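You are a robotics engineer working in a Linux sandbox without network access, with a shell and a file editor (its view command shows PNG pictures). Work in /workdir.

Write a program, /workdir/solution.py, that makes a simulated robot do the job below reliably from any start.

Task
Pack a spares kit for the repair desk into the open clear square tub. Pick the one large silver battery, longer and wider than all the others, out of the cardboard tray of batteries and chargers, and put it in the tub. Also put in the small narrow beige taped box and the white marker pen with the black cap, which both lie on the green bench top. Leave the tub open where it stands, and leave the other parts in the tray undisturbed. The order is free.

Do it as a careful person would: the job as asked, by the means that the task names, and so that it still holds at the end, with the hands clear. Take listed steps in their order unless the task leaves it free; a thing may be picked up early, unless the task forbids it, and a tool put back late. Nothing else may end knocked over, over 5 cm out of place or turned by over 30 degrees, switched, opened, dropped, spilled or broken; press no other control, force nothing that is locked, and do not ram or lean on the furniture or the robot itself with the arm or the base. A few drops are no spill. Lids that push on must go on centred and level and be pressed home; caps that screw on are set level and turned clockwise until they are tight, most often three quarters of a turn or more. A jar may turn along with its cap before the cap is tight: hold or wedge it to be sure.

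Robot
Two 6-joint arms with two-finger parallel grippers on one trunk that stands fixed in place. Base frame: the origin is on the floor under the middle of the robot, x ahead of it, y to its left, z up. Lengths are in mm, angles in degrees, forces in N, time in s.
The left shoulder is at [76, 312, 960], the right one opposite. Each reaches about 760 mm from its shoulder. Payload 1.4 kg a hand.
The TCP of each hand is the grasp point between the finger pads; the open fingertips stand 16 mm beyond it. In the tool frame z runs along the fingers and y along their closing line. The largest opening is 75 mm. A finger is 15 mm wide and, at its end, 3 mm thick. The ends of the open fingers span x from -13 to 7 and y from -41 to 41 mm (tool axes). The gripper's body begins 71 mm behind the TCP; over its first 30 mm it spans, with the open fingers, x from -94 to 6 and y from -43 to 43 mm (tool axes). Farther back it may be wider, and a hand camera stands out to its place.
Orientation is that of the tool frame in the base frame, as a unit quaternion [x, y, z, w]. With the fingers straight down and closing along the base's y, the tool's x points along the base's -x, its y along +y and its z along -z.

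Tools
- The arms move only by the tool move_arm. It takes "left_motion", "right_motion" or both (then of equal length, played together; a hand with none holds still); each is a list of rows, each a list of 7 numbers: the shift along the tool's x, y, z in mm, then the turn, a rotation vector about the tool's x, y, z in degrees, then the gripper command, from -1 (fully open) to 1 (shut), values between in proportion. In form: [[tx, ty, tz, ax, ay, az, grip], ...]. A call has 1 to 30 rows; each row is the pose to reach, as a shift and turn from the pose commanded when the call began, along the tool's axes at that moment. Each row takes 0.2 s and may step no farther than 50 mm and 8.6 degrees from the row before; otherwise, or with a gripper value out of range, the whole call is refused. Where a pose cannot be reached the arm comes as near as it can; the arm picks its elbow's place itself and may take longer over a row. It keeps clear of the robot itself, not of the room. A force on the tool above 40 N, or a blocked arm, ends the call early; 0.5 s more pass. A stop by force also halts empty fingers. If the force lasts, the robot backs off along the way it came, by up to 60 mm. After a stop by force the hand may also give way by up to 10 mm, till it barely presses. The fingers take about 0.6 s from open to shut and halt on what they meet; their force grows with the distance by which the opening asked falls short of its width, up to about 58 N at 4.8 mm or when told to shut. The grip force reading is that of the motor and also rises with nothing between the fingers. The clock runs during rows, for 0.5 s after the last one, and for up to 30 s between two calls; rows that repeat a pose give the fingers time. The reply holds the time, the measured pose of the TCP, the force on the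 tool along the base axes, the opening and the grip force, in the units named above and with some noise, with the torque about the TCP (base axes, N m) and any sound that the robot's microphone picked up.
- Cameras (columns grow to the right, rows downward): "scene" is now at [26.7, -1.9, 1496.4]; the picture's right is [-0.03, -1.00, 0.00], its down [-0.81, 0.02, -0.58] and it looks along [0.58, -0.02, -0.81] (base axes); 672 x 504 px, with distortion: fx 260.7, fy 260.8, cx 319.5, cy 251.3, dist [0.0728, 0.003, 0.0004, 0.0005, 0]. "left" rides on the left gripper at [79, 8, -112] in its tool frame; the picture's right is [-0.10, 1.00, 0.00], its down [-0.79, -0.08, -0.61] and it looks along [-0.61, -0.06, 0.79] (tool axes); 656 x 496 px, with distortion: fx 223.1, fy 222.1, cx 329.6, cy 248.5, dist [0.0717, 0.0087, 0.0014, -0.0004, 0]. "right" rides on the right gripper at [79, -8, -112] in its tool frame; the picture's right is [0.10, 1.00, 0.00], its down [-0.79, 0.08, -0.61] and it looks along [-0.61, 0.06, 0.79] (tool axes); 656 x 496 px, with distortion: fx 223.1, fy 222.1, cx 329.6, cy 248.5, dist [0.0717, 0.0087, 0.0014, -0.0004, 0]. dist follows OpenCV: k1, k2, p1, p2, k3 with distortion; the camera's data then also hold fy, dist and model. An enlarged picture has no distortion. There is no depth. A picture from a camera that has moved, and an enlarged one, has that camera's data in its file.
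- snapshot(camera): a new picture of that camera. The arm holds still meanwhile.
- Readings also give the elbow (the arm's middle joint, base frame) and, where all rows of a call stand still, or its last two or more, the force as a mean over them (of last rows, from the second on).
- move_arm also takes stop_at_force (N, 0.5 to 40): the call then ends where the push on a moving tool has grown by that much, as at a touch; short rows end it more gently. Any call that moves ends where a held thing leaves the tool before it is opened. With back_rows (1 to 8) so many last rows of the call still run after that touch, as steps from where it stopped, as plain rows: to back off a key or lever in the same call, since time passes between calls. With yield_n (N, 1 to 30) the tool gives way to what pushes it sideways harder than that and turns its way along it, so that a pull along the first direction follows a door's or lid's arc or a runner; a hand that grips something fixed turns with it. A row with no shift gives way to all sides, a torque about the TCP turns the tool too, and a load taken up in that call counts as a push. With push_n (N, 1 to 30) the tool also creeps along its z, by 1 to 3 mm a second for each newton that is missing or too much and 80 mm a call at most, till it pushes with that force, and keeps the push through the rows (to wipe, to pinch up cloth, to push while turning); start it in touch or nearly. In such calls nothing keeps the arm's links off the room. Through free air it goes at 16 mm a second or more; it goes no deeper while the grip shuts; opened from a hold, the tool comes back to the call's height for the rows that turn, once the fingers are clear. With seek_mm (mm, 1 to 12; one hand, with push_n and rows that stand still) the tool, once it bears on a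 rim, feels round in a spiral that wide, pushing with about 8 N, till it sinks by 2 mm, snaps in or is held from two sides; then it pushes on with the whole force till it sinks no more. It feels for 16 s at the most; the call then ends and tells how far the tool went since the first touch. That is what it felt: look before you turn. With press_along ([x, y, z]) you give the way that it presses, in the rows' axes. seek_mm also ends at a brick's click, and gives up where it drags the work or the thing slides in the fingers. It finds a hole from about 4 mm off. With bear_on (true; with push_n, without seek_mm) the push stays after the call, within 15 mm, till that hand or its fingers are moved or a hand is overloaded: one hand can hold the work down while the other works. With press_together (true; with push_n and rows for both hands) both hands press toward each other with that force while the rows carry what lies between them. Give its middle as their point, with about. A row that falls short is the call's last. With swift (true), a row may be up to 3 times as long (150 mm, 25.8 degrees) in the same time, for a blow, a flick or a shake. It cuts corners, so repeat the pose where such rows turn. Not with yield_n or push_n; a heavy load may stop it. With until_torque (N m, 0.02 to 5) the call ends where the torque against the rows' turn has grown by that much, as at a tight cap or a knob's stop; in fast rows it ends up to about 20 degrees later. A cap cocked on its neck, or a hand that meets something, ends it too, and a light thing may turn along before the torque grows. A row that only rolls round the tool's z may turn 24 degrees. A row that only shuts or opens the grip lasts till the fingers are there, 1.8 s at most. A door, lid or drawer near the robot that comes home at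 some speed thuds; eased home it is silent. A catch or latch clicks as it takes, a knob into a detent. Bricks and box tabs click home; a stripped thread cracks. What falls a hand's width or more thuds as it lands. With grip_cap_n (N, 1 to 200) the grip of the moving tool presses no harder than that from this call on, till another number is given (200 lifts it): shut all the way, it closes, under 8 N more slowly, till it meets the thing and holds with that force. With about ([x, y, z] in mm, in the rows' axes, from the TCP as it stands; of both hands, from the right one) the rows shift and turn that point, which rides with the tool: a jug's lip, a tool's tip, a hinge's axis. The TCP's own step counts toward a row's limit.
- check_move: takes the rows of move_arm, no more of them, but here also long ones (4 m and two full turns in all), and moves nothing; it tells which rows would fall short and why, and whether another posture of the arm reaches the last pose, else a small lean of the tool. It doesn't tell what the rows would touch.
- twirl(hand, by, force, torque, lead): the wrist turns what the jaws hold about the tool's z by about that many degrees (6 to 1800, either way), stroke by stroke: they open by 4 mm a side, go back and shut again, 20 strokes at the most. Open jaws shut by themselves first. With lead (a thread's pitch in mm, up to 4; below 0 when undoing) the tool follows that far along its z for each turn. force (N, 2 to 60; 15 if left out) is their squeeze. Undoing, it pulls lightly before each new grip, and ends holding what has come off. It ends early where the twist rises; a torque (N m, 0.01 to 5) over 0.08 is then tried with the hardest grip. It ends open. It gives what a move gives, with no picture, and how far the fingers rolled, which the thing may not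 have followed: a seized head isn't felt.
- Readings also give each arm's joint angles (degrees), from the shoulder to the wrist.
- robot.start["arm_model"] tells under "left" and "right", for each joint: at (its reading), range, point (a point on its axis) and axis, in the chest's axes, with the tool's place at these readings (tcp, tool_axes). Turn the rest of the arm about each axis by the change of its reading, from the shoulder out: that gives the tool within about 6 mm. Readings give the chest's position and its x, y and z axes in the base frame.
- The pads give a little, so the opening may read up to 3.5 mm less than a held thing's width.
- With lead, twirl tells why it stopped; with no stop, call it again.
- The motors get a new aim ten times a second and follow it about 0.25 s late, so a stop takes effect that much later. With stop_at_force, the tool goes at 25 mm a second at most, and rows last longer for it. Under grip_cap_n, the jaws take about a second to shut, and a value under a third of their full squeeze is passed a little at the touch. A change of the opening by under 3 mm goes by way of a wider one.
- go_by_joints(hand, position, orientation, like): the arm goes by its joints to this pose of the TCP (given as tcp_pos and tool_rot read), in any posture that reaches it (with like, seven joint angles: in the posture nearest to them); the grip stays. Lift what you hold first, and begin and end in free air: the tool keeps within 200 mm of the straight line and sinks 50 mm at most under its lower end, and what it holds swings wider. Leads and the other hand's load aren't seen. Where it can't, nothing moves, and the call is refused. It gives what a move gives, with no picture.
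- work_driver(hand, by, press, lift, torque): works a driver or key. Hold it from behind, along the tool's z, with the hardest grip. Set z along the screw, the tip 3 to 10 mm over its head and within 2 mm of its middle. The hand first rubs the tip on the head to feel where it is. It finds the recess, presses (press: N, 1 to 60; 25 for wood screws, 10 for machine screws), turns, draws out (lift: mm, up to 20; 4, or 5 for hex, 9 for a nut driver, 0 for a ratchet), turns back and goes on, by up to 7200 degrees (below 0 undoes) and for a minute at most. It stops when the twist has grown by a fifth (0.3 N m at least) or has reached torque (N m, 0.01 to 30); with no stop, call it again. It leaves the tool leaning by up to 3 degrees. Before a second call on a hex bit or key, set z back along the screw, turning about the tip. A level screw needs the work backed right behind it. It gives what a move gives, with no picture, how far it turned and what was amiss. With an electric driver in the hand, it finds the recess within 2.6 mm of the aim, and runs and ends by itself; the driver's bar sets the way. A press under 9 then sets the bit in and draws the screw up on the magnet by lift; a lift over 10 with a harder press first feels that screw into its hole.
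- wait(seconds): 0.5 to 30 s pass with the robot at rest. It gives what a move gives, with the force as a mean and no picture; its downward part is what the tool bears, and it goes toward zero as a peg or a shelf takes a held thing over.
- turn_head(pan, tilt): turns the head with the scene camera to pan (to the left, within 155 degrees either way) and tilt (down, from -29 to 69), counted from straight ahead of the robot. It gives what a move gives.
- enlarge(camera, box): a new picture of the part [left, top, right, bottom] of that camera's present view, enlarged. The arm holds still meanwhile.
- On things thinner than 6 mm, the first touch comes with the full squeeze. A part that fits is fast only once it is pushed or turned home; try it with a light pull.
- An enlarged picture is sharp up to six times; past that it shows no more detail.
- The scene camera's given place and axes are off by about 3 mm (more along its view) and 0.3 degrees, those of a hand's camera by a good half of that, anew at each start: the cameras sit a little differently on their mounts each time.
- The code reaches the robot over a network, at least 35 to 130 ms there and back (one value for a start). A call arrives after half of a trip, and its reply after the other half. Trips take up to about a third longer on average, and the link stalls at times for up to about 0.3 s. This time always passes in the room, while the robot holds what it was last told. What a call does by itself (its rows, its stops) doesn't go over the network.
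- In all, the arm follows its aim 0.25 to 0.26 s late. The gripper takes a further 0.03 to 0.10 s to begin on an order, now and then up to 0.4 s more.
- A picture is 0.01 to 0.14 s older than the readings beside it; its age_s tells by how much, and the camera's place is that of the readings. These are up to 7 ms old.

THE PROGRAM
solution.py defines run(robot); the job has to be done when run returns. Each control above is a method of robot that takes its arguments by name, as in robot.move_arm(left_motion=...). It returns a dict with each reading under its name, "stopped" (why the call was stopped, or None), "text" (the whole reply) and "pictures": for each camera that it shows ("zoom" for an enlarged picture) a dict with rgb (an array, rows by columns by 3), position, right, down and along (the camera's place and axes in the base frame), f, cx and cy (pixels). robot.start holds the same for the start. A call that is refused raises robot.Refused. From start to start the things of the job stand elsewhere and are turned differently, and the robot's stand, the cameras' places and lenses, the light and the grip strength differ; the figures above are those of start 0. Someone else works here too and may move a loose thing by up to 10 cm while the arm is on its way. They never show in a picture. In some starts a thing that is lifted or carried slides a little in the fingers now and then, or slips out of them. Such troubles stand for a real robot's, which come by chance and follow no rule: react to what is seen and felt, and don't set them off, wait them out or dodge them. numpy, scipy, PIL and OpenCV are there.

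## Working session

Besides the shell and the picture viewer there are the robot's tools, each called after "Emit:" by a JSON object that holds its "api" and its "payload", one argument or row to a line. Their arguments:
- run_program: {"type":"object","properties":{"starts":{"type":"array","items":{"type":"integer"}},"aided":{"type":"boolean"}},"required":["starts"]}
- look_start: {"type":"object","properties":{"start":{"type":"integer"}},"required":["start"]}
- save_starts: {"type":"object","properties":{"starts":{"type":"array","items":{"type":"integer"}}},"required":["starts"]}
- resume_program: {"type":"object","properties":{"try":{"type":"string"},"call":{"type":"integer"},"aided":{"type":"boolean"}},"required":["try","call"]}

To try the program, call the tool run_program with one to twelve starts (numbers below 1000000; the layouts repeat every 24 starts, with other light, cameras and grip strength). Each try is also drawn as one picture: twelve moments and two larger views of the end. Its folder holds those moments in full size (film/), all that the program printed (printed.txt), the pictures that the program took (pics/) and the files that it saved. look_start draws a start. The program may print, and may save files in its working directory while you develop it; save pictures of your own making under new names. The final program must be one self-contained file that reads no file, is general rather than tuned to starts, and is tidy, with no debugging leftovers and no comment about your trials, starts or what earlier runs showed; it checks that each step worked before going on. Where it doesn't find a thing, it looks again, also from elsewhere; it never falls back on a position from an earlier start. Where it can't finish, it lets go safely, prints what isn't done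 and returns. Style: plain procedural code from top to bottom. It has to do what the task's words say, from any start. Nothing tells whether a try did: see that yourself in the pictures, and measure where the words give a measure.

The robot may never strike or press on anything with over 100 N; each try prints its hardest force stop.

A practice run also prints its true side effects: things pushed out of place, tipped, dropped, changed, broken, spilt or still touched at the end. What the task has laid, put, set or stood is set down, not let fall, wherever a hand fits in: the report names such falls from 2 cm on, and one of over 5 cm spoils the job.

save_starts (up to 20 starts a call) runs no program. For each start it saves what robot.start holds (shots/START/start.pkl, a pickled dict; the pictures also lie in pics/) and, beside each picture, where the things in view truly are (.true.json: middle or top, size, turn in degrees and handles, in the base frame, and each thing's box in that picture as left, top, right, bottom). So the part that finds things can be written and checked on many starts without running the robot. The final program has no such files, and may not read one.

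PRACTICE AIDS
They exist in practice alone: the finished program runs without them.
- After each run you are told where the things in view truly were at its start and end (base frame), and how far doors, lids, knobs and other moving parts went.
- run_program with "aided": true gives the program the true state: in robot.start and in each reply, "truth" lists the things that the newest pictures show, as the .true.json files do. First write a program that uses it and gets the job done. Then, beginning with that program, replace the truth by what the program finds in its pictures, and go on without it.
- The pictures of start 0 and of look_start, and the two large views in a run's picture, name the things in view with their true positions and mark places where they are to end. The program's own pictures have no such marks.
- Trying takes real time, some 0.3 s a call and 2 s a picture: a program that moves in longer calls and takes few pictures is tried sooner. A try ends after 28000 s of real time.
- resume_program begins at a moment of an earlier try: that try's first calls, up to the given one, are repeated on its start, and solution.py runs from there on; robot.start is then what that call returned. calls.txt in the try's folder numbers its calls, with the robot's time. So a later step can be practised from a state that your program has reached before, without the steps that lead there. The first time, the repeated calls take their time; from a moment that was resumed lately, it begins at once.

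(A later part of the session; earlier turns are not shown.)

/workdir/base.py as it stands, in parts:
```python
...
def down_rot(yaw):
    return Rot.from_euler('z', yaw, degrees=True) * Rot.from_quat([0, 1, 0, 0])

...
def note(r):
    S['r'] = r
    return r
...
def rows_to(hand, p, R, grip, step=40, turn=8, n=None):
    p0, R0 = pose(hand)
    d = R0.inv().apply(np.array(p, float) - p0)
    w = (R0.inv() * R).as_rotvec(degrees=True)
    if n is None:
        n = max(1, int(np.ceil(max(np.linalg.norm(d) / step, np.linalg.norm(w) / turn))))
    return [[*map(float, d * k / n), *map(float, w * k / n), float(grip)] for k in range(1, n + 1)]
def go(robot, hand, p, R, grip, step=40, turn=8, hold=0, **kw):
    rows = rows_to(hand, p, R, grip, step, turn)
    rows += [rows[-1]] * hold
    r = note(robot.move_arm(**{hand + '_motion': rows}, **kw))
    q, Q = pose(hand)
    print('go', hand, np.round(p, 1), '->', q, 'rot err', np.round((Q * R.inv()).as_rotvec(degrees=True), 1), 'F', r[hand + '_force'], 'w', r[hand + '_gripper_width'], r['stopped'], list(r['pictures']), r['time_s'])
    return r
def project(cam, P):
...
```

Emit:
{"api": "run_program", "payload": {
  "starts": [0],
  "aided": true
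}}

```text
start 0: the program ran to its end; ended at 25 s after 23 calls; force stops 0; side effects: none; picture: runs/002_start0/film.png
truly, at the start (base frame, mm): large battery middle [570.0, 355.0, 731.0], turned -92.0 degrees; clear kit tub middle [553.0, -5.0, 770.0], turned 85.0 degrees; narrow taped box middle [524.0, -165.0, 740.0], turned -51.0 degrees; marker pen middle [379.0, -17.0, 729.0], turned -16.0 degrees; kit leaflet middle [357.0, 478.0, 753.0], its own corners [[387.0, 520.0, 752.0], [333.0, 524.0, 752.0], [327.0, 436.0, 752.0], [381.0, 432.0, 753.0]], 100% lying open; folded leaflet middle [357.0, 469.0, 752.0], turned -178.0 degrees; folded leaflet middle [358.0, 467.0, 749.0], turned 179.0 degrees; folded leaflet middle [357.0, 472.0, 743.0], turned -177.0 degrees; fitting guide middle [387.0, 468.0, 756.0], its own corners [[441.0, 518.0, 734.0], [328.0, 517.0, 759.0], [330.0, 417.0, 764.0], [445.0, 419.0, 739.0]], 100% lying open; folded leaflet middle [358.0, 472.0, 740.0], turned 177.0 degrees; folded leaflet middle [357.0, 471.0, 738.0], turned 176.0 degrees; folded leaflet middle [359.0, 470.0, 732.0], turned 179.0 degrees; folded leaflet middle [357.0, 471.0, 729.0], turned -178.0 degrees; folded leaflet middle [358.0, 469.0, 728.0], turned 178.0 degrees; folded leaflet middle [357.0, 468.0, 726.0], turned 180.0 degrees; usb charger middle [441.0, 429.0, 758.0], turned -150.0 degrees
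truly, at the end (base frame, mm): large battery middle [570.0, 355.0, 731.0], turned -92.0 degrees; clear kit tub middle [553.0, -5.0, 770.0], turned 85.0 degrees; narrow taped box middle [524.0, -165.0, 740.0], turned -51.0 degrees; marker pen middle [379.0, -17.0, 729.0], turned -16.0 degrees; kit leaflet middle [357.0, 478.0, 753.0], its own corners [[387.0, 520.0, 752.0], [333.0, 524.0, 752.0], [327.0, 436.0, 752.0], [381.0, 432.0, 753.0]], 100% lying open; fitting guide middle [387.0, 468.0, 756.0], its own corners [[441.0, 518.0, 734.0], [328.0, 517.0, 759.0], [330.0, 417.0, 764.0], [445.0, 419.0, 739.0]], 100% lying open; small battery middle [425.0, 163.0, 732.0], turned 127.0 degrees; small battery middle [366.0, 162.0, 758.0], turned -164.0 degrees; small battery middle [467.0, 154.0, 747.0], turned -76.0 degrees; small battery middle [507.0, 165.0, 751.0], turned 177.0 degrees; small battery middle [448.0, 163.0, 743.0], turned -36.0 degrees; small battery middle [357.0, 151.0, 743.0], turned -141.0 degrees; small battery middle [486.0, 174.0, 742.0], turned 139.0 degrees; small battery middle [353.0, 171.0, 750.0], turned 158.0 degrees; small battery middle [525.0, 171.0, 735.0], turned 69.0 degrees; small battery middle [522.0, 173.0, 743.0], turned 140.0 degrees
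', 'centre': [540.0, 326.0, 755.0], 'size': [475.0, 438.0, 71.0], 'yaw': 180.0, 'tilt': 0, 'foot_top_z': [720.0, 791.0]}, {'name': 'small battery', 'centre': [515.0, 330.0, 728.0], 'size': [68.0, 27.0, 8.0], 'yaw': -133.0, 'tilt': 0, 'foot_top_z': [724.0, 731.0]}, {'name': 'usb charger', 'centre': [503.0, 401.0, 744.0], 'size': [52.0, 19.0, 10.0], 'yaw': 174.0, 'tilt': 14, 'foot_top_z': [733.0, 755.0]}, {'name': 'small battery', 'centre': [564.0, 303.0, 728.0], 'size': [64.0, 30.0, 8.0], 'yaw': 62.0, 'tilt': 0, 'foot_top_z': [724.0, 731.0]}, {'name': 'small battery', 'centre': [516.0, 318.0, 737.0], 'size': [72.0, 19.0, 8.0], 'yaw': -9.0, 'tilt': 15, 'foot_top_z': [724.0, 750.0]}, {'name': 'usb charger', 'centre': [493.0, 383.0, 733.0], 'size': [52.0, 19.0, 10.0], 'yaw': 170.0, 'tilt': 90, 'foot_top_z': [724.0, 743.0]}, {'name': 'usb charger', 'centre': [536.0, 427.0, 735.0], 'size': [52.0, 19.0, 10.0], 'yaw': -50.0, 'tilt': 160, 'foot_top_z': [721.0, 749.0]}, {'name': 'usb charger', 'centre': [502.0, 399.0, 729.0], 'size': [52.0, 19.0, 10.0], 'yaw': 171.0, 'tilt': 0, 'foot_top_z': [724.0, 733.0]}, {'name': 'usb charger', 'centre': [488.0, 358.0, 729.0], 'size': [52.0, 19.0, 10.0], 'yaw': -179.0, 'tilt': 0, 'foot_top_z': [724.0, 733.0]}, {'name': 'small battery', 'centre': [521.0, 274.0, 735.0], 'size': [67.0, 27.0, 8.0], 'yaw': -94.0, 'tilt': 0, 'foot_top_z': [731.0, 739.0]}, {'name': 'usb charger', 'centre': [491.0, 419.0, 756.0], 'size': [52.0, 19.0, 10.0], 'yaw': -83.0, 'tilt': 19, 'foot_top_z': [742.0, 769.0]}, {'name': 'usb charger', 'centre': [604.0, 438.0, 733.0], 'size': [52.0, 19.0, 10.0], 'yaw': -159.0, 'tilt': 90, 'foot_top_z': [724.0, 743.0]}]
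go left [570. 355. 981.] -> [570.  355.1 879.8] rot err [ 0.1 -0.6 -0. ] F [-0.9, 0.2, 0.3] w 49.0 None [] 15.6
go left [ 200  560 1010] -> [ 200.6  559.5 1005.1] rot err [ 0.   0.9 -0.3] F [1.0, 1.0, 0.2] w 75.0 None [] 18.7
go right [523.  -5. 970.] -> [ 420.1 -171.9  986.8] rot err [ 0.3 -0.6  0.5] F [-0.5, 0.3, -0.6] w 26.4 None [] 21.5
go right [523.  -5. 970.] -> [ 425.  -165.5  984.2] rot err [ 0.3 -0.7  0.3] F [-8.4, -2.8, -3.0] w 26.4 None [] 22.4
go right [523.  -5. 870.] -> [ 440.  -138.   965.1] rot err [ 0.5 -1.1  0.2] F [-11.4, -3.7, -4.5] w 26.4 None [] 23.5
go right [523.  -5. 870.] -> [ 445.7 -128.7  957.3] rot err [ 0.5 -1.   0.1] F [-7.1, -2.6, -2.8] w 26.4 None [] 24.4
go right [523.  -5. 970.] -> [ 447.1 -126.4  956.5] rot err [ 0.7 -1.4  0.1] F [-4.7, -1.6, -1.5] w 0.0 None [] 25.2
```

```bash
cd /workdir/runs/002_start0; ls . pics film; cut -c1-420 printed.txt | head -120; cat calls.txt | cut -c1-200
```

```text
.:
calls.txt
film
film.png
pics
printed.txt
solution.py

film:
00_0s.png
01_5s.png
02_5s.png
03_5s.png
04_5s.png
05_11s.png
06_11s.png
07_19s.png
08_19s.png
09_24s.png
10_24s.png
11_25s.png

pics:
000_left.json
000_left.png
000_right.json
000_right.png
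000_scene.json
000_scene.png
005_scene.json
005_scene.png
006_zoom.json
006_zoom.png
007_zoom.json
007_zoom.png
008_zoom.json
008_zoom.png
009_zoom.json
009_zoom.png
010_zoom.json
010_zoom.png
011_zoom.json
011_zoom.png
go right [ 230 -500 1010] -> [ 226.8 -497.2 1008.2] rot err [ 0.   0.6 -0.3] F [-2.9, 3.1, -3.4] w 75.0 None [] 2.8
go left [ 200  560 1010] -> [ 197.8  560.8 1011.2] rot err [0.8 0.2 0.3] F [-2.3, -3.9, -3.1] w 75.0 None [] 4.1
time_s: 5.3
left_tcp_pos: [198.1, 560.8, 1011.6]
left_tool_rot: [0.0, 1.0, 0.003, -0.002]
left_force: [-1.7, -4.5, -1.9]
left_ft_torque: [0.06, 0.02, 0.04]
left_gripper_width: 75.0
left_finger_force: 0.1
left_joint angles: [-54.9, 10.4, 0.0, 86.0, 83.5, 90.4, -54.9]
left_elbow: [98.9, 355.0, 1220.0]
right_tcp_pos: [226.9, -497.4, 1008.3]
right_tool_rot: [0.003, 1.0, -0.001, -0.004]
right_force: [-2.6, 1.5, -2.6]
right_ft_torque: [-0.01, 0.07, -0.04]
right_gripper_width: 75.0
right_finger_force: 0.1
right_joint angles: [-42.9, 4.2, 0.0, 93.9, 82.2, 90.4, -42.5]
right_elbow: [89.0, -326.9, 1223.0]
chest position: [-0.1, 0.1, 960.1]
chest axes: [[1.0, 0.0, 0.0], [0.0, 1.0, 0.0], [0.0, 0.0, 1.0]]
head pan, tilt: [8.0, 57.0]
taken dict_keys(['stopped', 'text', 'taken', 'truth', 'pictures'])
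[{'name': 'large battery', 'centre': [570.0, 355.0, 731.0], 'size': [94.0, 29.0, 9.0], 'yaw': -92.0, 'tilt': 3, 'foot_top_z': [724.0, 738.0]}, {'name': 'clear kit tub', 'centre': [553.0, -5.0, 770.0], 'size': [176.0, 162.0, 100.0], 'yaw': 85.0, 'tilt': 0, 'foot_top_z': [720.0, 820.0]}, {'name': 'narrow taped box', 'centre': [524.0, -165.0, 740.0], 'size': [85.0, 50.0, 40.0], 'yaw': -51.0, 'tilt': 0, 'foot_top_z': [72
[202, 201, 286, 262] {'position': array([  23.3,    9.7, 1493.1]), 'right': array([ 0.139 , -0.9903,  0.    ]), 'down': array([-0.831 , -0.1166, -0.544 ]), 'along': array([ 0.5387,  0.0756, -0.8391]), 'f': 2123.8, 'cx': 943.7, 'cy': 413.2, 'age_s': 0.044, 'rgb': (506, 672, 3)} dict_keys(['stopped', 'text', '8.15 times; it has an f, cx and cy of its own', 'truth', 'pictures']) 8.15 times; it has an f, cx and cy of its
[128, 173, 333, 320] {'position': array([  23.3,    9.7, 1493.1]), 'right': array([ 0.139 , -0.9903,  0.    ]), 'down': array([-0.831 , -0.1166, -0.544 ]), 'along': array([ 0.5387,  0.0756, -0.8391]), 'f': 883.6, 'cx': 626.1, 'cy': 268.7, 'age_s': 0.024, 'rgb': (506, 672, 3)} dict_keys(['stopped', 'text', '3.39 times; it has an f, cx and cy of its own', 'truth', 'pictures']) 3.39 times; it has an f, cx and cy of its 
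[297, 203, 388, 280] {'position': array([  23.3,    9.7, 1493.1]), 'right': array([ 0.139 , -0.9903,  0.    ]), 'down': array([-0.831 , -0.1166, -0.544 ]), 'along': array([ 0.5387,  0.0756, -0.8391]), 'f': 1715.6, 'cx': 185.7, 'cy': 316.8, 'age_s': 0.031, 'rgb': (506, 672, 3)} dict_keys(['stopped', 'text', '6.58 times; it has an f, cx and cy of its own', 'truth', 'pictures']) 6.58 times; it has an f, cx and cy of its
[273, 193, 457, 346] {'position': array([  23.3,    9.7, 1493.1]), 'right': array([ 0.139 , -0.9903,  0.    ]), 'down': array([-0.831 , -0.1166, -0.544 ]), 'along': array([ 0.5387,  0.0756, -0.8391]), 'f': 870.2, 'cx': 188.5, 'cy': 193.3, 'age_s': 0.035, 'rgb': (506, 672, 3)} dict_keys(['stopped', 'text', '3.34 times; it has an f, cx and cy of its own', 'truth', 'pictures']) 3.34 times; it has an f, cx and cy of its 
[359, 229, 425, 287] {'position': array([  23.3,    9.7, 1493.1]), 'right': array([ 0.139 , -0.9903,  0.    ]), 'down': array([-0.831 , -0.1166, -0.544 ]), 'along': array([ 0.5387,  0.0756, -0.8391]), 'f': 2280.0, 'cx': -292.1, 'cy': 194.6, 'age_s': 0.052, 'rgb': (506, 672, 3)} dict_keys(['stopped', 'text', '8.75 times; it has an f, cx and cy of its own', 'truth', 'pictures']) 8.75 times; it has an f, cx and cy of it
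[307, 259, 376, 326] {'position': array([  23.3,    9.7, 1493.1]), 'right': array([ 0.139 , -0.9903,  0.    ]), 'down': array([-0.831 , -0.1166, -0.544 ]), 'along': array([ 0.5387,  0.0756, -0.8391]), 'f': 1982.4, 'cx': 169.5, 'cy': -58.7, 'age_s': 0.053, 'rgb': (506, 672, 3)} dict_keys(['stopped', 'text', '7.60 times; it has an f, cx and cy of its own', 'truth', 'pictures']) 7.60 times; it has an f, cx and cy of its
go left [570. 355. 931.] -> [518.7 382.2 946.9] rot err [-0.5 -1.1 12.9] F [0.3, 1.2, 0.0] w 49.0 None [] 9.3
go left [570. 355. 931.] -> [525.3 377.8 940.9] rot err [-0.2 -0.9 11. ] F [-8.7, -0.4, -2.4] w 49.0 None [] 10.1
go left [570. 355. 851.] -> [572.  355.7 851.3] rot err [-0.2 -0.2 -0.1] F [9.3, 1.3, 1.0] w 49.0 None [] 11.5
go left [570. 355. 851.] -> [569.3 354.7 847.5] rot err [ 0.   0.5 -0.2] F [8.6, 0.7, -0.1] w 49.0 None [] 12.3
go left [570. 355. 801.] -> [570.5 354.8 803.2] rot err [-0.1 -0.4 -0.4] F [1.0, 0.2, -0.5] w 49.0 None [] 13.4
go left [570. 355. 801.] -> [569.3 355.9 803.2] rot err [ 0.1 -0.1 -0.3] F [-0.2, 0.6, 1.5] w 49.0 None [] 14.3
time_s: 14.3
left_tcp_pos: [569.3, 355.9, 803.2]
left_tool_rot: [0.709, 0.705, 0.001, 0.0]
left_force: [-0.2, 0.6, 1.5]
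left_ft_torque: [-0.01, 0.07, 0.01]
left_gripper_width: 49.0
left_finger_force: 0.0
left_joint angles: [-1.3, 64.6, 0.0, 46.0, 69.4, 90.1, -91.5]
left_elbow: [318.1, 306.2, 1072.9]
right_tcp_pos: [227.2, -497.6, 1008.5]
right_tool_rot: [0.003, 1.0, -0.001, -0.004]
right_force: [-2.1, 1.8, -1.7]
right_ft_torque: [-0.04, 0.09, -0.02]
right_gripper_width: 75.0
right_finger_force: 0.1
right_joint angles: [-42.9, 4.3, 0.0, 93.8, 82.2, 90.4, -42.5]
right_elbow: [89.0, -326.9, 1223.0]
left joints allow a turn about the tool's z of: [20.0, -20.0]
chest position: [-0.1, 0.1, 960.1]
chest axes: [[1.0, 0.0, 0.0], [0.0, 1.0, 0.0], [0.0, 0.0, 1.0]]
head pan, tilt: [8.0, 57.0]
[{'name': 'large battery', 'centre': [570.0, 355.0, 731.0], 'size': [94.0, 29.0, 9.0], 'yaw': -92.0, 'tilt': 3, 'foot_top_z': [724.0, 738.0]}, {'name': 'clear kit tub', 'centre': [553.0, -5.0, 770.0], 'size': [176.0, 162.0, 100.0], 'yaw': 85.0, 'tilt': 0, 'foot_top_z': [720.0, 820.0]}, {'name': 'narrow taped box', 'centre': [524.0, -165.0, 740.0], 'size': [85.0, 50.0, 40.0], 'yaw': -51.0, 'tilt': 0, 'foot_top_z': [72
go left [570. 355. 981.] -> [570.  355.1 879.8] rot err [ 0.1 -0.6 -0. ] F [-0.9, 0.2, 0.3] w 49.0 None [] 15.6
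go left [ 200  560 1010] -> [ 200.6  559.5 1005.1] rot err [ 0.   0.9 -0.3] F [1.0, 1.0, 0.2] w 75.0 None [] 18.7
go right [523.  -5. 970.] -> [ 420.1 -171.9  986.8] rot err [ 0.3 -0.6  0.5] F [-0.5, 0.3, -0.6] w 26.4 None [] 21.5
go right [523.  -5. 970.] -> [ 425.  -165.5  984.2] rot err [ 0.3 -0.7  0.3] F [-8.4, -2.8, -3.0] w 26.4 None [] 22.4
go right [523.  -5. 870.] -> [ 440.  -138.   965.1] rot err [ 0.5 -1.1  0.2] F [-11.4, -3.7, -4.5] w 26.4 None [] 23.5
go right [523.  -5. 870.] -> [ 445.7 -128.7  957.3] rot err [ 0.5 -1.   0.1] F [-7.1, -2.6, -2.8] w 26.4 None [] 24.4
go right [523.  -5. 970.] -> [ 447.1 -126.4  956.5] rot err [ 0.7 -1.4  0.1] F [-4.7, -1.6, -1.5] w 0.0 None [] 25.2
1 2.8 s move_arm
2 4.1 s move_arm
3 5.3 s turn_head
4 5.5 s snapshot
5 5.6 s enlarge
6 5.8 s enlarge
7 5.9 s enlarge
8 6.1 s enlarge
9 6.2 s enlarge
10 6.4 s enlarge
11 9.3 s move_arm
12 10.1 s move_arm
13 11.5 s move_arm
14 12.3 s move_arm
15 13.4 s move_arm
16 14.3 s move_arm
17 15.6 s move_arm
18 18.7 s move_arm
19 21.5 s move_arm
20 22.4 s move_arm
21 23.5 s move_arm
22 24.4 s move_arm
23 25.2 s move_arm
```

```bash
cd /workdir; cat > mk.py <<'E'
import sys,cv2,numpy as np
out=sys.argv[1]; nc=int(sys.argv[2]); fs=sys.argv[3:]
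ims=[cv2.imread(f) for f in fs]
h,w=ims[0].shape[:2]
if w*nc>2000: s=2000/(w*nc); w=int(w*s); h=int(h*s)
ims=[cv2.resize(i,(w,h),interpolation=cv2.INTER_AREA) for i in ims]
for i,f in zip(ims,fs): cv2.putText(i,f.replace('runs/','').replace('pics/','')[-32:],(3,14),0,0.45,(0,255,255),1)
while len(ims)%nc: ims.append(ims[0]*0)
cv2.imwrite(out,np.vstack([np.hstack(ims[i:i+nc]) for i in range(0,len(ims),nc)]))
E
python3 mk.py v/a.png 3 runs/002_start0/pics/*zoom.png
```

```text
(no output)
```

View /workdir/v/a.png

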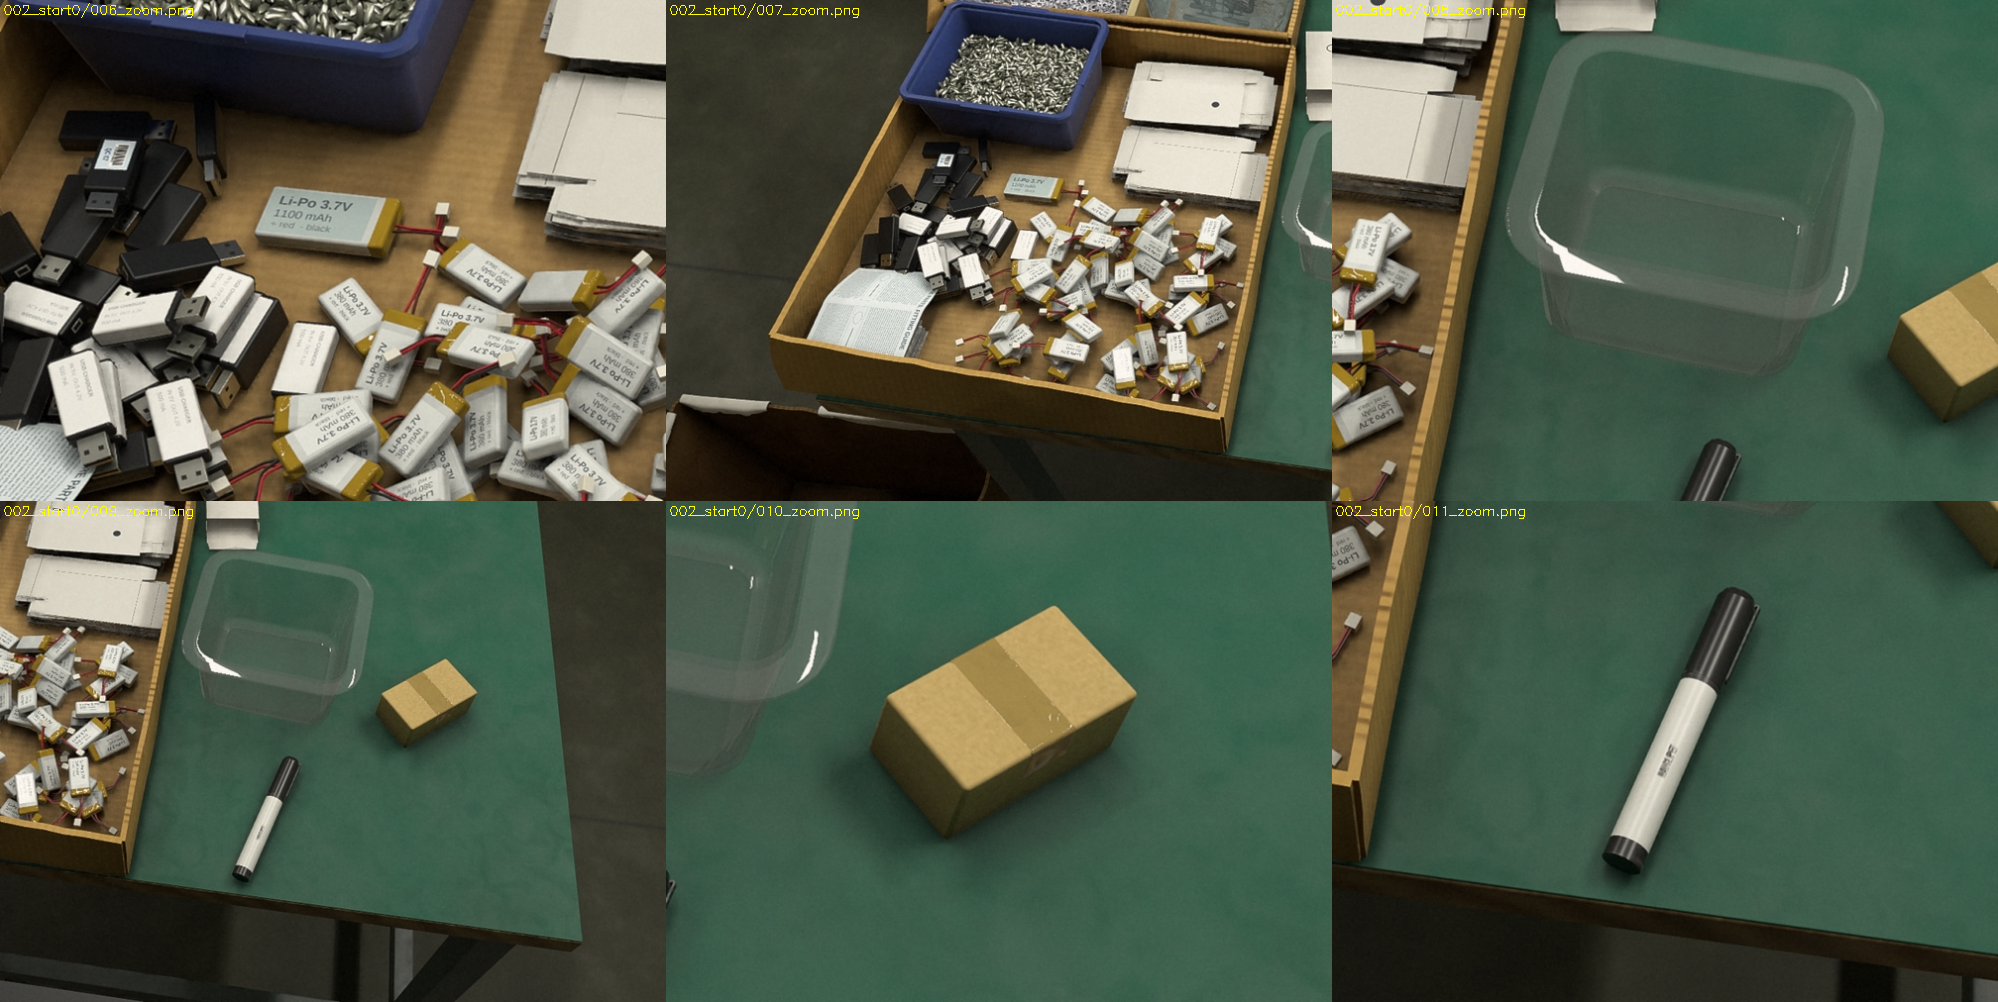

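View /workdir/runs/002_start0/film.png

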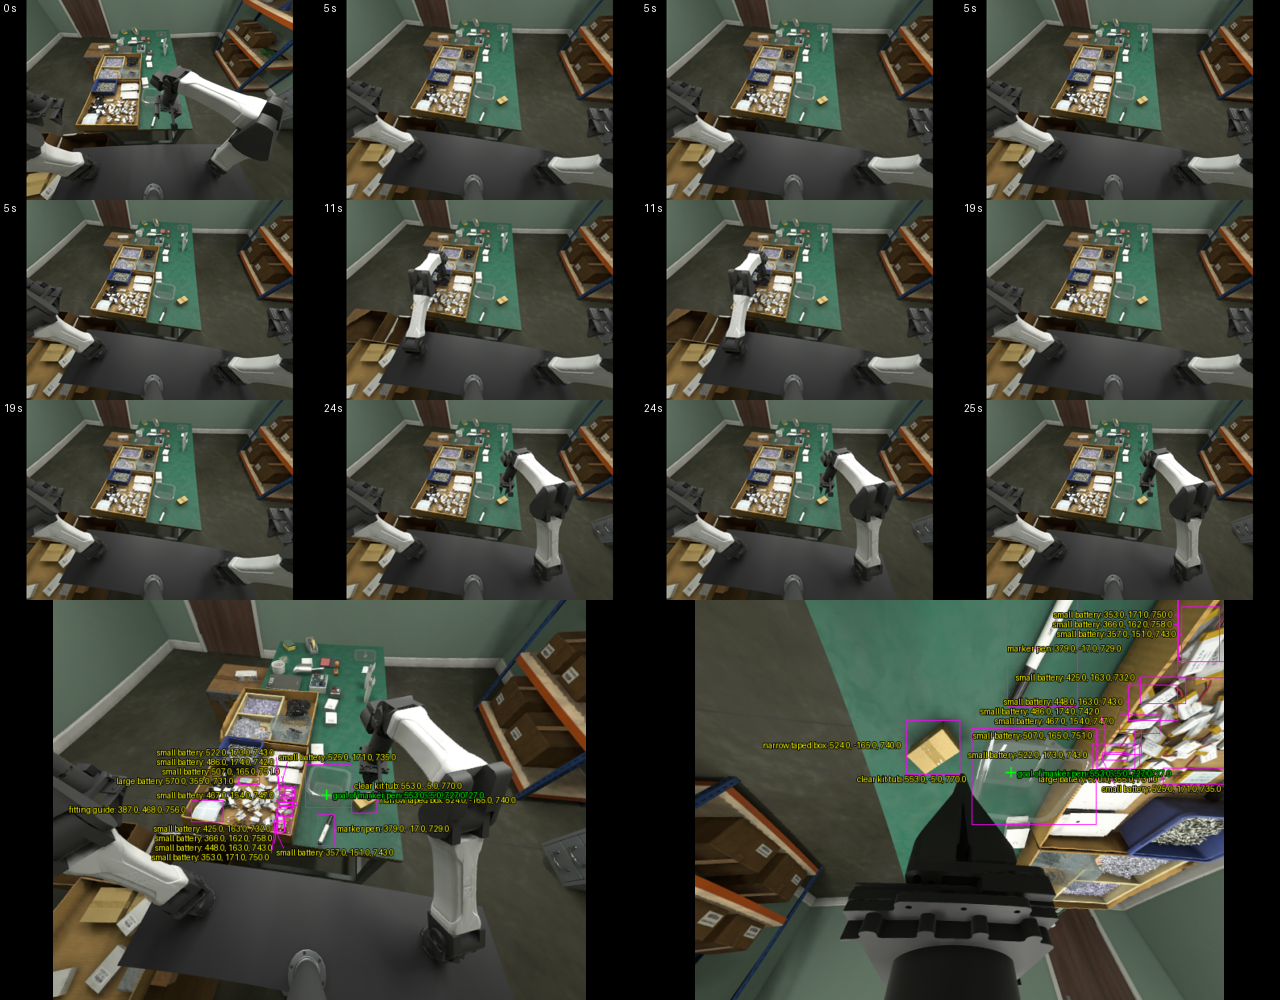

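```bash
cd /workdir; cat > t1.py <<'E'
import pickle,numpy as np,json
from base import *
from scipy.optimize import least_squares
np.set_printoptions(precision=1,suppress=True,linewidth=200)
for s in range(20):
    d=pickle.load(open(f'shots/{s}/start.pkl','rb'))
    for h in ('left','right'):
        m=d['arm_model'][h]; P=np.array(m['point']);A=np.array(m['axis']);T=np.array(m['tool_axes']);tcp=np.array(m['tcp'])
        W=P[5]+A[5]*((P[6]-P[5])@A[5])
        if s<3: print(h,np.linalg.norm((P[1]-P[0])[:2]),np.linalg.norm(P[3]-P[1]),np.linalg.norm(P[4]-P[3]),np.linalg.norm(W-P[4]),T@(W-tcp), m['at'], np.degrees(np.arccos((P[3]-P[1])@(P[4]-P[3])/np.linalg.norm(P[3]-P[1])/np.linalg.norm(P[4]-P[3])))-m['at'][3])
        cam=d['pictures'][h]
        th=[t for t in json.load(open(f'shots/{s}/pics/000_{h}.true.json'))['things'] if 'size' in t and 'box' in t and t['tilt']<4 and min(t['box'])>0 and t['box'][2]<655 and t['box'][3]<495]
        R0=Rot.from_quat(d[h+'_tool_rot']); p0=np.array(d[h+'_tcp_pos'])
        def res(x):
            c=dict(cam); Q=Rot.from_rotvec(x[3:],degrees=True)
            c['position']=p0+x[:3]+Q.apply(cam['position']-p0)
            for k in('right','down','along'): c[k]=Q.apply(cam[k])
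            out=[]
            for t in th:
                C=np.array([[a,b,e] for a in(-.5,.5) for b in(-.5,.5) for e in (-.5,.5)])*t['size']
                uv=project(c,Rot.from_euler('z',t['yaw'],degrees=True).apply(C)+t['centre'])
                out+=list(np.r_[uv.min(0),uv.max(0)]-t['box'])
            return np.r_[out,x[:3]/30]
        r=least_squares(res,np.zeros(6),loss='soft_l1')
        print(s,h,len(th),r.x,np.round(np.median(np.abs(r.fun)),2))
E
python3 t1.py
```

```text
left 19.961963831246656 263.96747905755365 252.2829760407943 73.9978852172809 [ -44.    -0.  -166.4] [-37.71, 4.64, 0.0, 93.06, 81.87, 90.63, -37.49] -13.78152663651457
0 left 3 [-36.5 -42.6  28.5   4.5  -1.7   5.8] 1.22
right 19.97248106770915 263.9534428644567 252.2647022474607 74.009232167377 [ -43.9   -0.1 -166.4] [41.72, 12.39, 0.0, 83.73, 84.0, 90.44, 41.55] -13.780133375285544
0 right 13 [106.7 -29.7  77.6   3.2  16.9   0.2] 4.86
left 19.980990966416048 263.9855299064704 252.31991597969431 73.92369222428951 [ -44.     0.  -166.4] [-41.37, 3.83, 0.0, 93.53, 81.89, 90.63, -41.13] -13.740922306646155
1 left 7 [-10.8  -0.   27.6   2.4   1.2   3.6] 1.37
right 20.056171120131566 264.0179918111643 252.1825330985475 74.01502480392759 [ -44.    -0.  -166.3] [41.06, 10.86, 0.0, 85.44, 83.53, 90.28, 40.96] -13.738363379195818
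1 right 5 [-6.5  7.7 15.2 -2.7 -1.2 -4.1] 0.83
left 20.02048950450511 264.0353953544865 252.1741461768038 73.99476202744486 [ -44.    -0.  -166.3] [-36.68, 5.07, 0.0, 92.44, 82.07, 90.71, -36.6] -13.753547085953699
2 left 5 [-26.2 -54.5  47.5   2.8   2.5   5.6] 2.16
right 20.02123872291621 263.9515485842051 252.21857584246246 73.97487224624622 [ -43.9   -0.1 -166.3] [43.01, 15.22, 0.0, 80.09, 84.44, 89.58, 42.91] -13.763146034808315
2 right 12 [ 35.7 -64.8 -46.7   6.3   1.3   5.6] 6.68
3 left 3 [-39.5  -7.8  -3.8   4.7  -5.3   3.6] 0.75
3 right 13 [ 62.8 -58.6   8.5   5.5   7.9   6.2] 5.33
4 left 3 [ 17.7  22.7 -10.7  -1.6   0.7  -5.5] 0.76
4 right 12 [ 98.6 -51.4  72.3   1.9  19.1  -1.2] 4.58
5 left 6 [-34.9 -51.9  42.    4.1   1.5   4.6] 3.08
5 right 12 [  46.9 -141.2   29.2    4.    10.4    7.4] 6.39
6 left 4 [  3.8 -20.2  17.3   0.4   4.3  -5.8] 0.67
6 right 14 [ 85.4 -44.1  28.2   6.7  16.   -0.1] 4.78
7 left 5 [-15.5  -4.1   7.6   2.   -0.9   2.7] 0.52
7 right 12 [ 27.3 -50.5 -32.1   6.1   0.9   2.8] 5.39
8 left 5 [-10.   -3.2  12.3   4.9   1.1   0.2] 1.35
8 right 12 [ 50.6 -92.1 -33.7   5.6   3.9   4.9] 6.28
9 left 6 [ -8.3 -10.7   6.4  -3.2   2.3  -1.5] 0.87
9 right 14 [ 58.6 -69.7 -31.3  12.8   6.    2.8] 5.47
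10 left 4 [-12.9  -4.2  20.5   0.8   0.4   1.9] 0.68
10 right 13 [ 69.9 -94.6 -15.1   6.1  13.6   4.2] 7.05
11 left 14 [-8.9 -6.7  2.5  1.3 -4.1  1. ] 1.49
11 right 14 [-0.1 -4.4  1.7 -1.8 -2.3  0.1] 2.45
12 left 4 [ -6.7 -17.3  13.3  -0.9   4.7  -0.2] 0.58
12 right 14 [ 68.3 -70.   18.9   3.1  13.7   4.7] 4.27
13 left 6 [-15.9   6.1  15.3   1.8  -3.6  -2.1] 1.43
13 right 12 [ 23.3 -35.7 -16.3   7.    0.8   3.3] 4.69
14 left 6 [-23.3 -13.   25.7   2.7  -0.7   4. ] 3.77
14 right 13 [ 50.  -82.8 -15.9   5.1   5.4   2.9] 5.91
15 left 6 [-18.1   5.1   8.7   1.6  -3.1  -0.6] 1.38
15 right 12 [  41.1 -102.5   21.3   10.    -0.3    5.1] 5.11
16 left 5 [-23.2 -14.7   8.5   2.6  -4.   -0.3] 0.77
16 right 14 [  60.  -131.2  -33.6    9.3    8.5    8.8] 5.25
17 left 4 [-9.6 -5.4 29.4  1.8  1.   1.5] 0.77
17 right 12 [ 33.9 -72.7 -31.8   5.8   3.    6.1] 5.66
18 left 6 [-5.  -7.1  7.6 -1.2  1.  -2.7] 0.96
18 right 13 [ 23.6 -42.7 -38.1   9.7   2.5   4.4] 5.83
19 left 3 [ 8.4 33.9  6.7  1.2 -1.6 -4.6] 0.73
19 right 14 [ 87.3 -42.6  23.9   4.2  16.5   4.8] 4.71
```

```bash
cd /workdir; cat >> base.py <<'E'

def joints(hand, p, M):
    """p (...,3), M (...,3,3) columns are tool axes. returns q(6), stretch"""
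    side = 1 if hand == 'left' else -1
    x, z = M[..., 0], M[..., 2]
    W = p - 44 * x - 166.35 * z - np.array([60, 300 * side, 960.])
    a = np.arctan2(W[..., 1], W[..., 0])
    e = np.stack([np.cos(a), np.sin(a), 0 * a], -1); n = np.stack([-np.sin(a), np.cos(a), 0 * a], -1)
    pitch = np.arctan2((z * e).sum(-1), z[..., 2]) % (2 * np.pi)
    r = np.hypot(W[..., 0], W[..., 1]) - 20 - 74 * np.sin(pitch); h = W[..., 2] - 74 * np.cos(pitch)
    D = np.hypot(r, h)
    bend = np.arccos(np.clip((D * D - 264 ** 2 - 252.25 ** 2) / (2 * 264 * 252.25), -1, 1))
    q2 = np.arctan2(r, h) - np.arctan2(252.25 * np.sin(bend), 264 + 252.25 * np.cos(bend))
    q3 = bend + np.radians(13.76)
    q5 = np.arcsin((z * n).sum(-1))
    x0 = e * np.cos(pitch)[..., None] - np.array([0, 0, 1.]) * np.sin(pitch)[..., None]
    q6 = np.arctan2((np.cross(x0, x) * z).sum(-1), (x0 * x).sum(-1))
    return np.degrees(np.stack([-side * a, q2, q3, pitch - q2 - q3, np.pi / 2 + side * q5, -side * q6], -1)), D
E
cat > t2.py <<'E'
from base import *
np.set_printoptions(precision=1,suppress=True,linewidth=200)
for s in (0,11):
    d=pickle.load(open(f'shots/{s}/start.pkl','rb'))
    for h in('left','right'):
        print(joints(h,np.array(d[h+'_tcp_pos']),Rot.from_quat(d[h+'_tool_rot']).as_matrix()),d[h+'_joint angles'])
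print(joints('left',np.array([569.3, 355.9, 803.2]),Rot.from_quat([0.709, 0.705, 0.001, 0.0]).as_matrix()))
C=np.array([25,0,1493.])
for c in ([400,-130,950],):
  c=np.array(c,float); v=(c-C)/np.linalg.norm(c-C)
  z=np.array([0.6,0.8,0]); z-=v*(z@v); z/=np.linalg.norm(z)
  for ang in range(0,360,45):
    y=Rot.from_rotvec(z*np.radians(ang)).apply(v); x=np.cross(y,z)
    M=np.c_[x,y,z]; p=c+80*z+20*x
    print(ang,p,joints('right',p,M))
E
python3 t2.py
```

```text
(array([-37.7,   4.6,  93.1,  81.8,  90.6, -37.4]), np.float64(397.4680150869886)) [-37.7, 4.6, 0.0, 93.1, 81.9, 90.6, -37.5]
(array([41.8, 12.4, 83.8, 84. , 90.5, 41.5]), np.float64(422.9499705058451)) [41.7, 12.4, 0.0, 83.7, 84.0, 90.4, 41.6]
(array([30.3, 14.9, 80.5, 84.6, 90.4, 30.2]), np.float64(431.2186067097055)) [30.3, 14.8, 0.0, 80.6, 84.5, 90.3, 30.2]
(array([42.2, 13.5, 82.2, 84.1, 90.3, 42.1]), np.float64(426.83086422017675)) [42.2, 13.5, 0.0, 82.3, 84.1, 90.3, 42.1]
(array([ -1.3,  64.5,  46. ,  69.3,  90.1, -91.6]), np.float64(495.9195187879836))
0 [453.8 -72.  973.2] (array([  21.2,   40.9,  144.9, -106.5,   52.6, -118.7]), np.float64(213.92371964729065))
45 [457.8 -71.8 958.5] (array([  21.5,   35.5,  146.8, -103. ,   52.9,  -73.8]), np.float64(205.92637365024615))
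90 [451.8 -66.  945.7] (array([ 19.7,  31.5, 146.2, -98.7,  51.1, -28.4]), np.float64(208.4436057536455))
135 [439.2 -57.9 942.3] (array([ 17.1,  31.5, 143.5, -96.4,  48.6,  17.3]), np.float64(219.4891189416871))
180 [427.5 -52.3 950.4] (array([ 15.2,  35.2, 140.4, -97.3,  46.7,  62.8]), np.float64(232.02928361168162))
225 [423.5 -52.4 965.1] (array([  15. ,   40.1,  138.6, -100.5,   46.5,  107.8]), np.float64(239.19747206317464))
270 [429.5 -58.2 978. ] (array([  16.6,   43.7,  139.1, -104.2,   48. ,  152.4]), np.float64(237.29943645583134))
315 [442.  -66.3 981.3] (array([  19.1,   44.1,  141.6, -106.8,   50.5, -163.2]), np.float64(227.07684702588026))
```

```bash
cd /workdir; cat > t2.py <<'E'
from base import *
np.set_printoptions(precision=1,suppress=True,linewidth=200)
C=np.array([25,0,1493.])
for c in ([430,-130,950],):
  c=np.array(c,float); v=(c-C)/np.linalg.norm(c-C)
  z=np.array([0.2,0.9,-0.3]); z-=v*(z@v); z/=np.linalg.norm(z)
  for ang in range(0,360,90):
    y=Rot.from_rotvec(z*np.radians(ang)).apply(v); x=np.cross(y,z)
    M=np.c_[x,y,z]; p=c+80*z+20*x
    print(ang,p,joints('right',p,M))
for c in ([520,-110,960],):
  c=np.array(c,float); v=(c-C)/np.linalg.norm(c-C)
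  z=np.array([0.5,0.9,0]); z-=v*(z@v); z/=np.linalg.norm(z)
  for ang in range(0,360,90):
    y=Rot.from_rotvec(z*np.radians(ang)).apply(v); x=np.cross(y,z)
    M=np.c_[x,y,z]; p=c+80*z+20*x
    print(ang,p,joints('right',p,M))
E
python3 t2.py
```

```text
0 [453.8 -51.1 948.9] (array([  13.9,   28.5,  131.4,  -43.6,   21.6, -151.8]), np.float64(267.3213285261224))
90 [449.5 -55.2 921.2] (array([ 14.5,  23.1, 128.7, -36.2,  22.1, -61.1]), np.float64(277.7779522498665))
180 [421.7 -51.8 925.1] (array([ 12.7,  28.7, 120.1, -31.1,  20.5,  26.7]), np.float64(309.5165806373288))
270 [426.  -47.7 952.7] (array([ 12.1,  33.4, 122.8, -37.7,  20. , 115.9]), np.float64(299.96072964284417))
0 [561.8 -43.5 985.1] (array([  16.1,   50.6,  111. ,  -85.2,   38.2, -122.2]), np.float64(341.324186627947))
90 [562.3 -39.3 957.1] (array([ 15.4,  44.3, 112.4, -80.5,  37.6, -32. ]), np.float64(336.51862242285813))
180 [535.9 -29.1 958.1] (array([ 12.9,  48.6, 103.9, -77.1,  35.2,  59.1]), np.float64(364.5563658987633))
270 [535.4 -33.3 986.1] (array([ 13.5,  54.4, 102.5, -81.3,  35.7, 148.8]), np.float64(369.1272554164552))
```

```bash
cd /workdir; cat >> base.py <<'E'
def zoom_at(robot, cam, c, half):
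    pts = np.array([[c[0]+a*half, c[1]+b*half, c[2]] for a in (-1,1) for b in (-1,1)])
    uv = project(cam, pts)
    box = [int(uv[:,0].min()), int(uv[:,1].min()), int(uv[:,0].max())+1, int(uv[:,1].max())+1]
    return robot.enlarge(camera='scene', box=box)['pictures']['zoom']
E
cat base.py > solution.py; cat >> solution.py <<'E'
def run(robot):
    note(robot.start)
    out=[]
    r=note(robot.turn_head(pan=-10,tilt=55))
    cam=robot.snapshot(camera='scene')['pictures']['scene']
    c=np.array([430,-130,950.]); v=(c-cam['position'])/np.linalg.norm(c-cam['position'])
    z=np.array([0.2,0.9,-0.3]); z-=v*(z@v); z/=np.linalg.norm(z)
    for ang,gs in ((180,(-1,)),(90,(-1,0.2,1)),(268,(1,-1))):
        y=Rot.from_rotvec(z*np.radians(ang)).apply(v); x=np.cross(y,z)
        R=Rot.from_matrix(np.c_[x,y,z]); p=c+80*z
        r=note(robot.go_by_joints(hand='right',position=list(p),orientation=list(R.as_quat())))
        for g in gs:
            r=go(robot,'right',p,R,g,hold=4)
            out.append((ang,g,r,zoom_at(robot,cam,c,125),robot.snapshot(camera='right')['pictures']['right']))
    pickle.dump([(a,g,dict(r),dict(z),dict(h)) for a,g,r,z,h in out],open('geo.pkl','wb'))
    note(robot.go_by_joints(hand='right',position=[400,-300,900],orientation=list(down_rot(0).as_quat())))
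    for x in (500,520,530,540,545,550,555,560):
        print(robot.check_move(right_motion=rows_to('right',[x,-300,780],down_rot(0),0))['text'])
        r=go(robot,'right',[x,-300,780],down_rot(0),0)
        print(r['right_joint angles'],joints('right',np.array([x,-300,780.]),down_rot(0).as_matrix()))
    print(r['text'])
E
```

```text
(no output)
```

Emit:
{"api": "run_program", "payload": {
  "starts": [0]
}}

```text
start 0: the program ran to its end; ended at 28 s after 40 calls; force stops 0; side effects: none; picture: runs/003_start0/film.png
truly, at the start (base frame, mm): large battery middle [570.0, 355.0, 731.0], turned -92.0 degrees; clear kit tub middle [553.0, -5.0, 770.0], turned 85.0 degrees; narrow taped box middle [524.0, -165.0, 740.0], turned -51.0 degrees; marker pen middle [379.0, -17.0, 729.0], turned -16.0 degrees; kit leaflet middle [357.0, 478.0, 753.0], its own corners [[387.0, 520.0, 752.0], [333.0, 524.0, 752.0], [327.0, 436.0, 752.0], [381.0, 432.0, 753.0]], 100% lying open; folded leaflet middle [357.0, 469.0, 752.0], turned -178.0 degrees; folded leaflet middle [358.0, 467.0, 749.0], turned 179.0 degrees; folded leaflet middle [357.0, 472.0, 743.0], turned -177.0 degrees; fitting guide middle [387.0, 468.0, 756.0], its own corners [[441.0, 518.0, 734.0], [328.0, 517.0, 759.0], [330.0, 417.0, 764.0], [445.0, 419.0, 739.0]], 100% lying open; folded leaflet middle [358.0, 472.0, 740.0], turned 177.0 degrees; folded leaflet middle [357.0, 471.0, 738.0], turned 176.0 degrees; folded leaflet middle [359.0, 470.0, 732.0], turned 179.0 degrees; folded leaflet middle [357.0, 471.0, 729.0], turned -178.0 degrees; folded leaflet middle [358.0, 469.0, 728.0], turned 178.0 degrees; folded leaflet middle [357.0, 468.0, 726.0], turned 180.0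 degrees; usb charger middle [441.0, 429.0, 758.0], turned -150.0 degrees
truly, at the end (base frame, mm): large battery middle [570.0, 355.0, 731.0], turned -92.0 degrees; clear kit tub middle [553.0, -5.0, 770.0], turned 85.0 degrees; narrow taped box middle [524.0, -165.0, 740.0], turned -51.0 degrees; marker pen middle [379.0, -17.0, 729.0], turned -16.0 degrees; kit leaflet middle [357.0, 478.0, 753.0], its own corners [[387.0, 520.0, 752.0], [333.0, 524.0, 752.0], [327.0, 436.0, 752.0], [381.0, 432.0, 753.0]], 100% lying open; fitting guide middle [387.0, 468.0, 756.0], its own corners [[441.0, 518.0, 734.0], [328.0, 517.0, 759.0], [330.0, 417.0, 764.0], [445.0, 419.0, 739.0]], 100% lying open; usb charger middle [441.0, 429.0, 758.0], turned -150.0 degrees; small battery middle [360.0, 336.0, 750.0], turned 140.0 degrees; small battery middle [371.0, 350.0, 743.0], turned 77.0 degrees; small battery middle [405.0, 340.0, 744.0], turned 0.0 degrees; usb charger middle [442.0, 427.0, 749.0], turned -156.0 degrees; usb charger middle [430.0, 419.0, 737.0], turned -64.0 degrees; small battery middle [367.0, 349.0, 735.0], turned 108.0 degrees; usb charger middle [454.0, 467.0, 742.0], turned -178.0 degrees; small battery middle [369.0, 329.0, 728.0], turned -162.0 degrees; usb charger middle [442.0, 393.0, 743.0], turned -150.0 degrees
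3] w 38.1 None [] 25.0
[-0.1, 75.8, 0.0, 29.5, 74.5, 90.0, 0.0] (array([ 0.        , 76.54346034, 27.46294984, 75.99358982, 90.        ,
        0.        ]), np.float64(512.5652373113104))
every row is in reach
go right [ 550 -300  780] -> [ 543.5 -299.5  774.1] rot err [0.  1.3 0.1] F [7.0, 1.0, -2.3] w 38.1 None [] 26.0
[0.1, 81.1, 0.0, 19.7, 80.4, 90.0, 0.0] (array([ 0.        , 83.30342206, 13.76      , 82.93657794, 90.        ,
        0.        ]), np.float64(517.5307937698008))
right hand would fall short: row 1 (row 1: the arm can't take that pose from this posture; short by 15.0 mm and 1.0 degrees; no clear posture reaches the last pose from here; it does with the tool turned by [11.0, -11.0, 0.0] degrees about the base axes)
go right [ 555 -300  780] -> [ 557.3 -300.3  790.4] rot err [ 0.  -2.5 -0.1] F [-2.8, 0.0, 1.2] w 38.1 None [] 27.1
[-0.1, 80.4, 0.0, 16.9, 80.2, 90.0, 0.0] (array([ 0.        , 83.36735873, 13.76      , 82.87264127, 90.        ,
        0.        ]), np.float64(522.4970071684621))
right hand would fall short: row 1 (row 1: the arm can't take that pose from this posture; short by 10.0 mm and 2.0 degrees; no clear posture reaches the last pose from here; it does with the tool turned by [11.0, -11.0, 0.0] degrees about the base axes)
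go right [ 560 -300  780] -> [ 551.8 -299.8  784.4] rot err [ 0.  -0.9  0. ] F [0.6, -0.5, 1.0] w 38.1 None [] 28.1
[0.0, 82.0, 0.0, 15.3, 81.8, 90.0, 0.0] (array([ 0.        , 83.43009136, 13.76      , 82.80990864, 90.        ,
        0.        ]), np.float64(527.4638589514925))
time_s: 28.1
left_tcp_pos: [247.6, 481.1, 1009.5]
left_tool_rot: [-0.002, 1.0, 0.007, 0.0]
left_force: [-0.2, -0.6, 0.9]
left_ft_torque: [0.02, -0.01, 0.0]
left_gripper_width: 75.0
left_finger_force: 0.0
left_joint angles: [-37.7, 4.6, 0.0, 93.0, 81.9, 90.6, -37.5]
left_elbow: [93.0, 325.0, 1223.2]
right_tcp_pos: [551.8, -299.8, 784.4]
right_tool_rot: [0.0, 1.0, 0.0, 0.008]
right_force: [0.6, -0.5, 1.0]
right_ft_torque: [0.03, 0.04, 0.0]
right_gripper_width: 38.1
right_finger_force: 0.1
right_joint angles: [0.0, 82.0, 0.0, 15.3, 81.8, 90.0, 0.0]
right_elbow: [341.0, -300.2, 997.0]
right hand out of reach, approached as far as the arm can: row 1 (row 1: the arm can't take that pose from this posture; short by 9.0 mm and 2.0 degrees)
right joints allow a turn about the tool's z of: [20.0, -20.0]
chest position: [-0.1, 0.1, 960.1]
chest axes: [[1.0, 0.0, 0.0], [0.0, 1.0, 0.0], [0.0, 0.0, 1.0]]
head pan, tilt: [-10.0, 54.9]
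```

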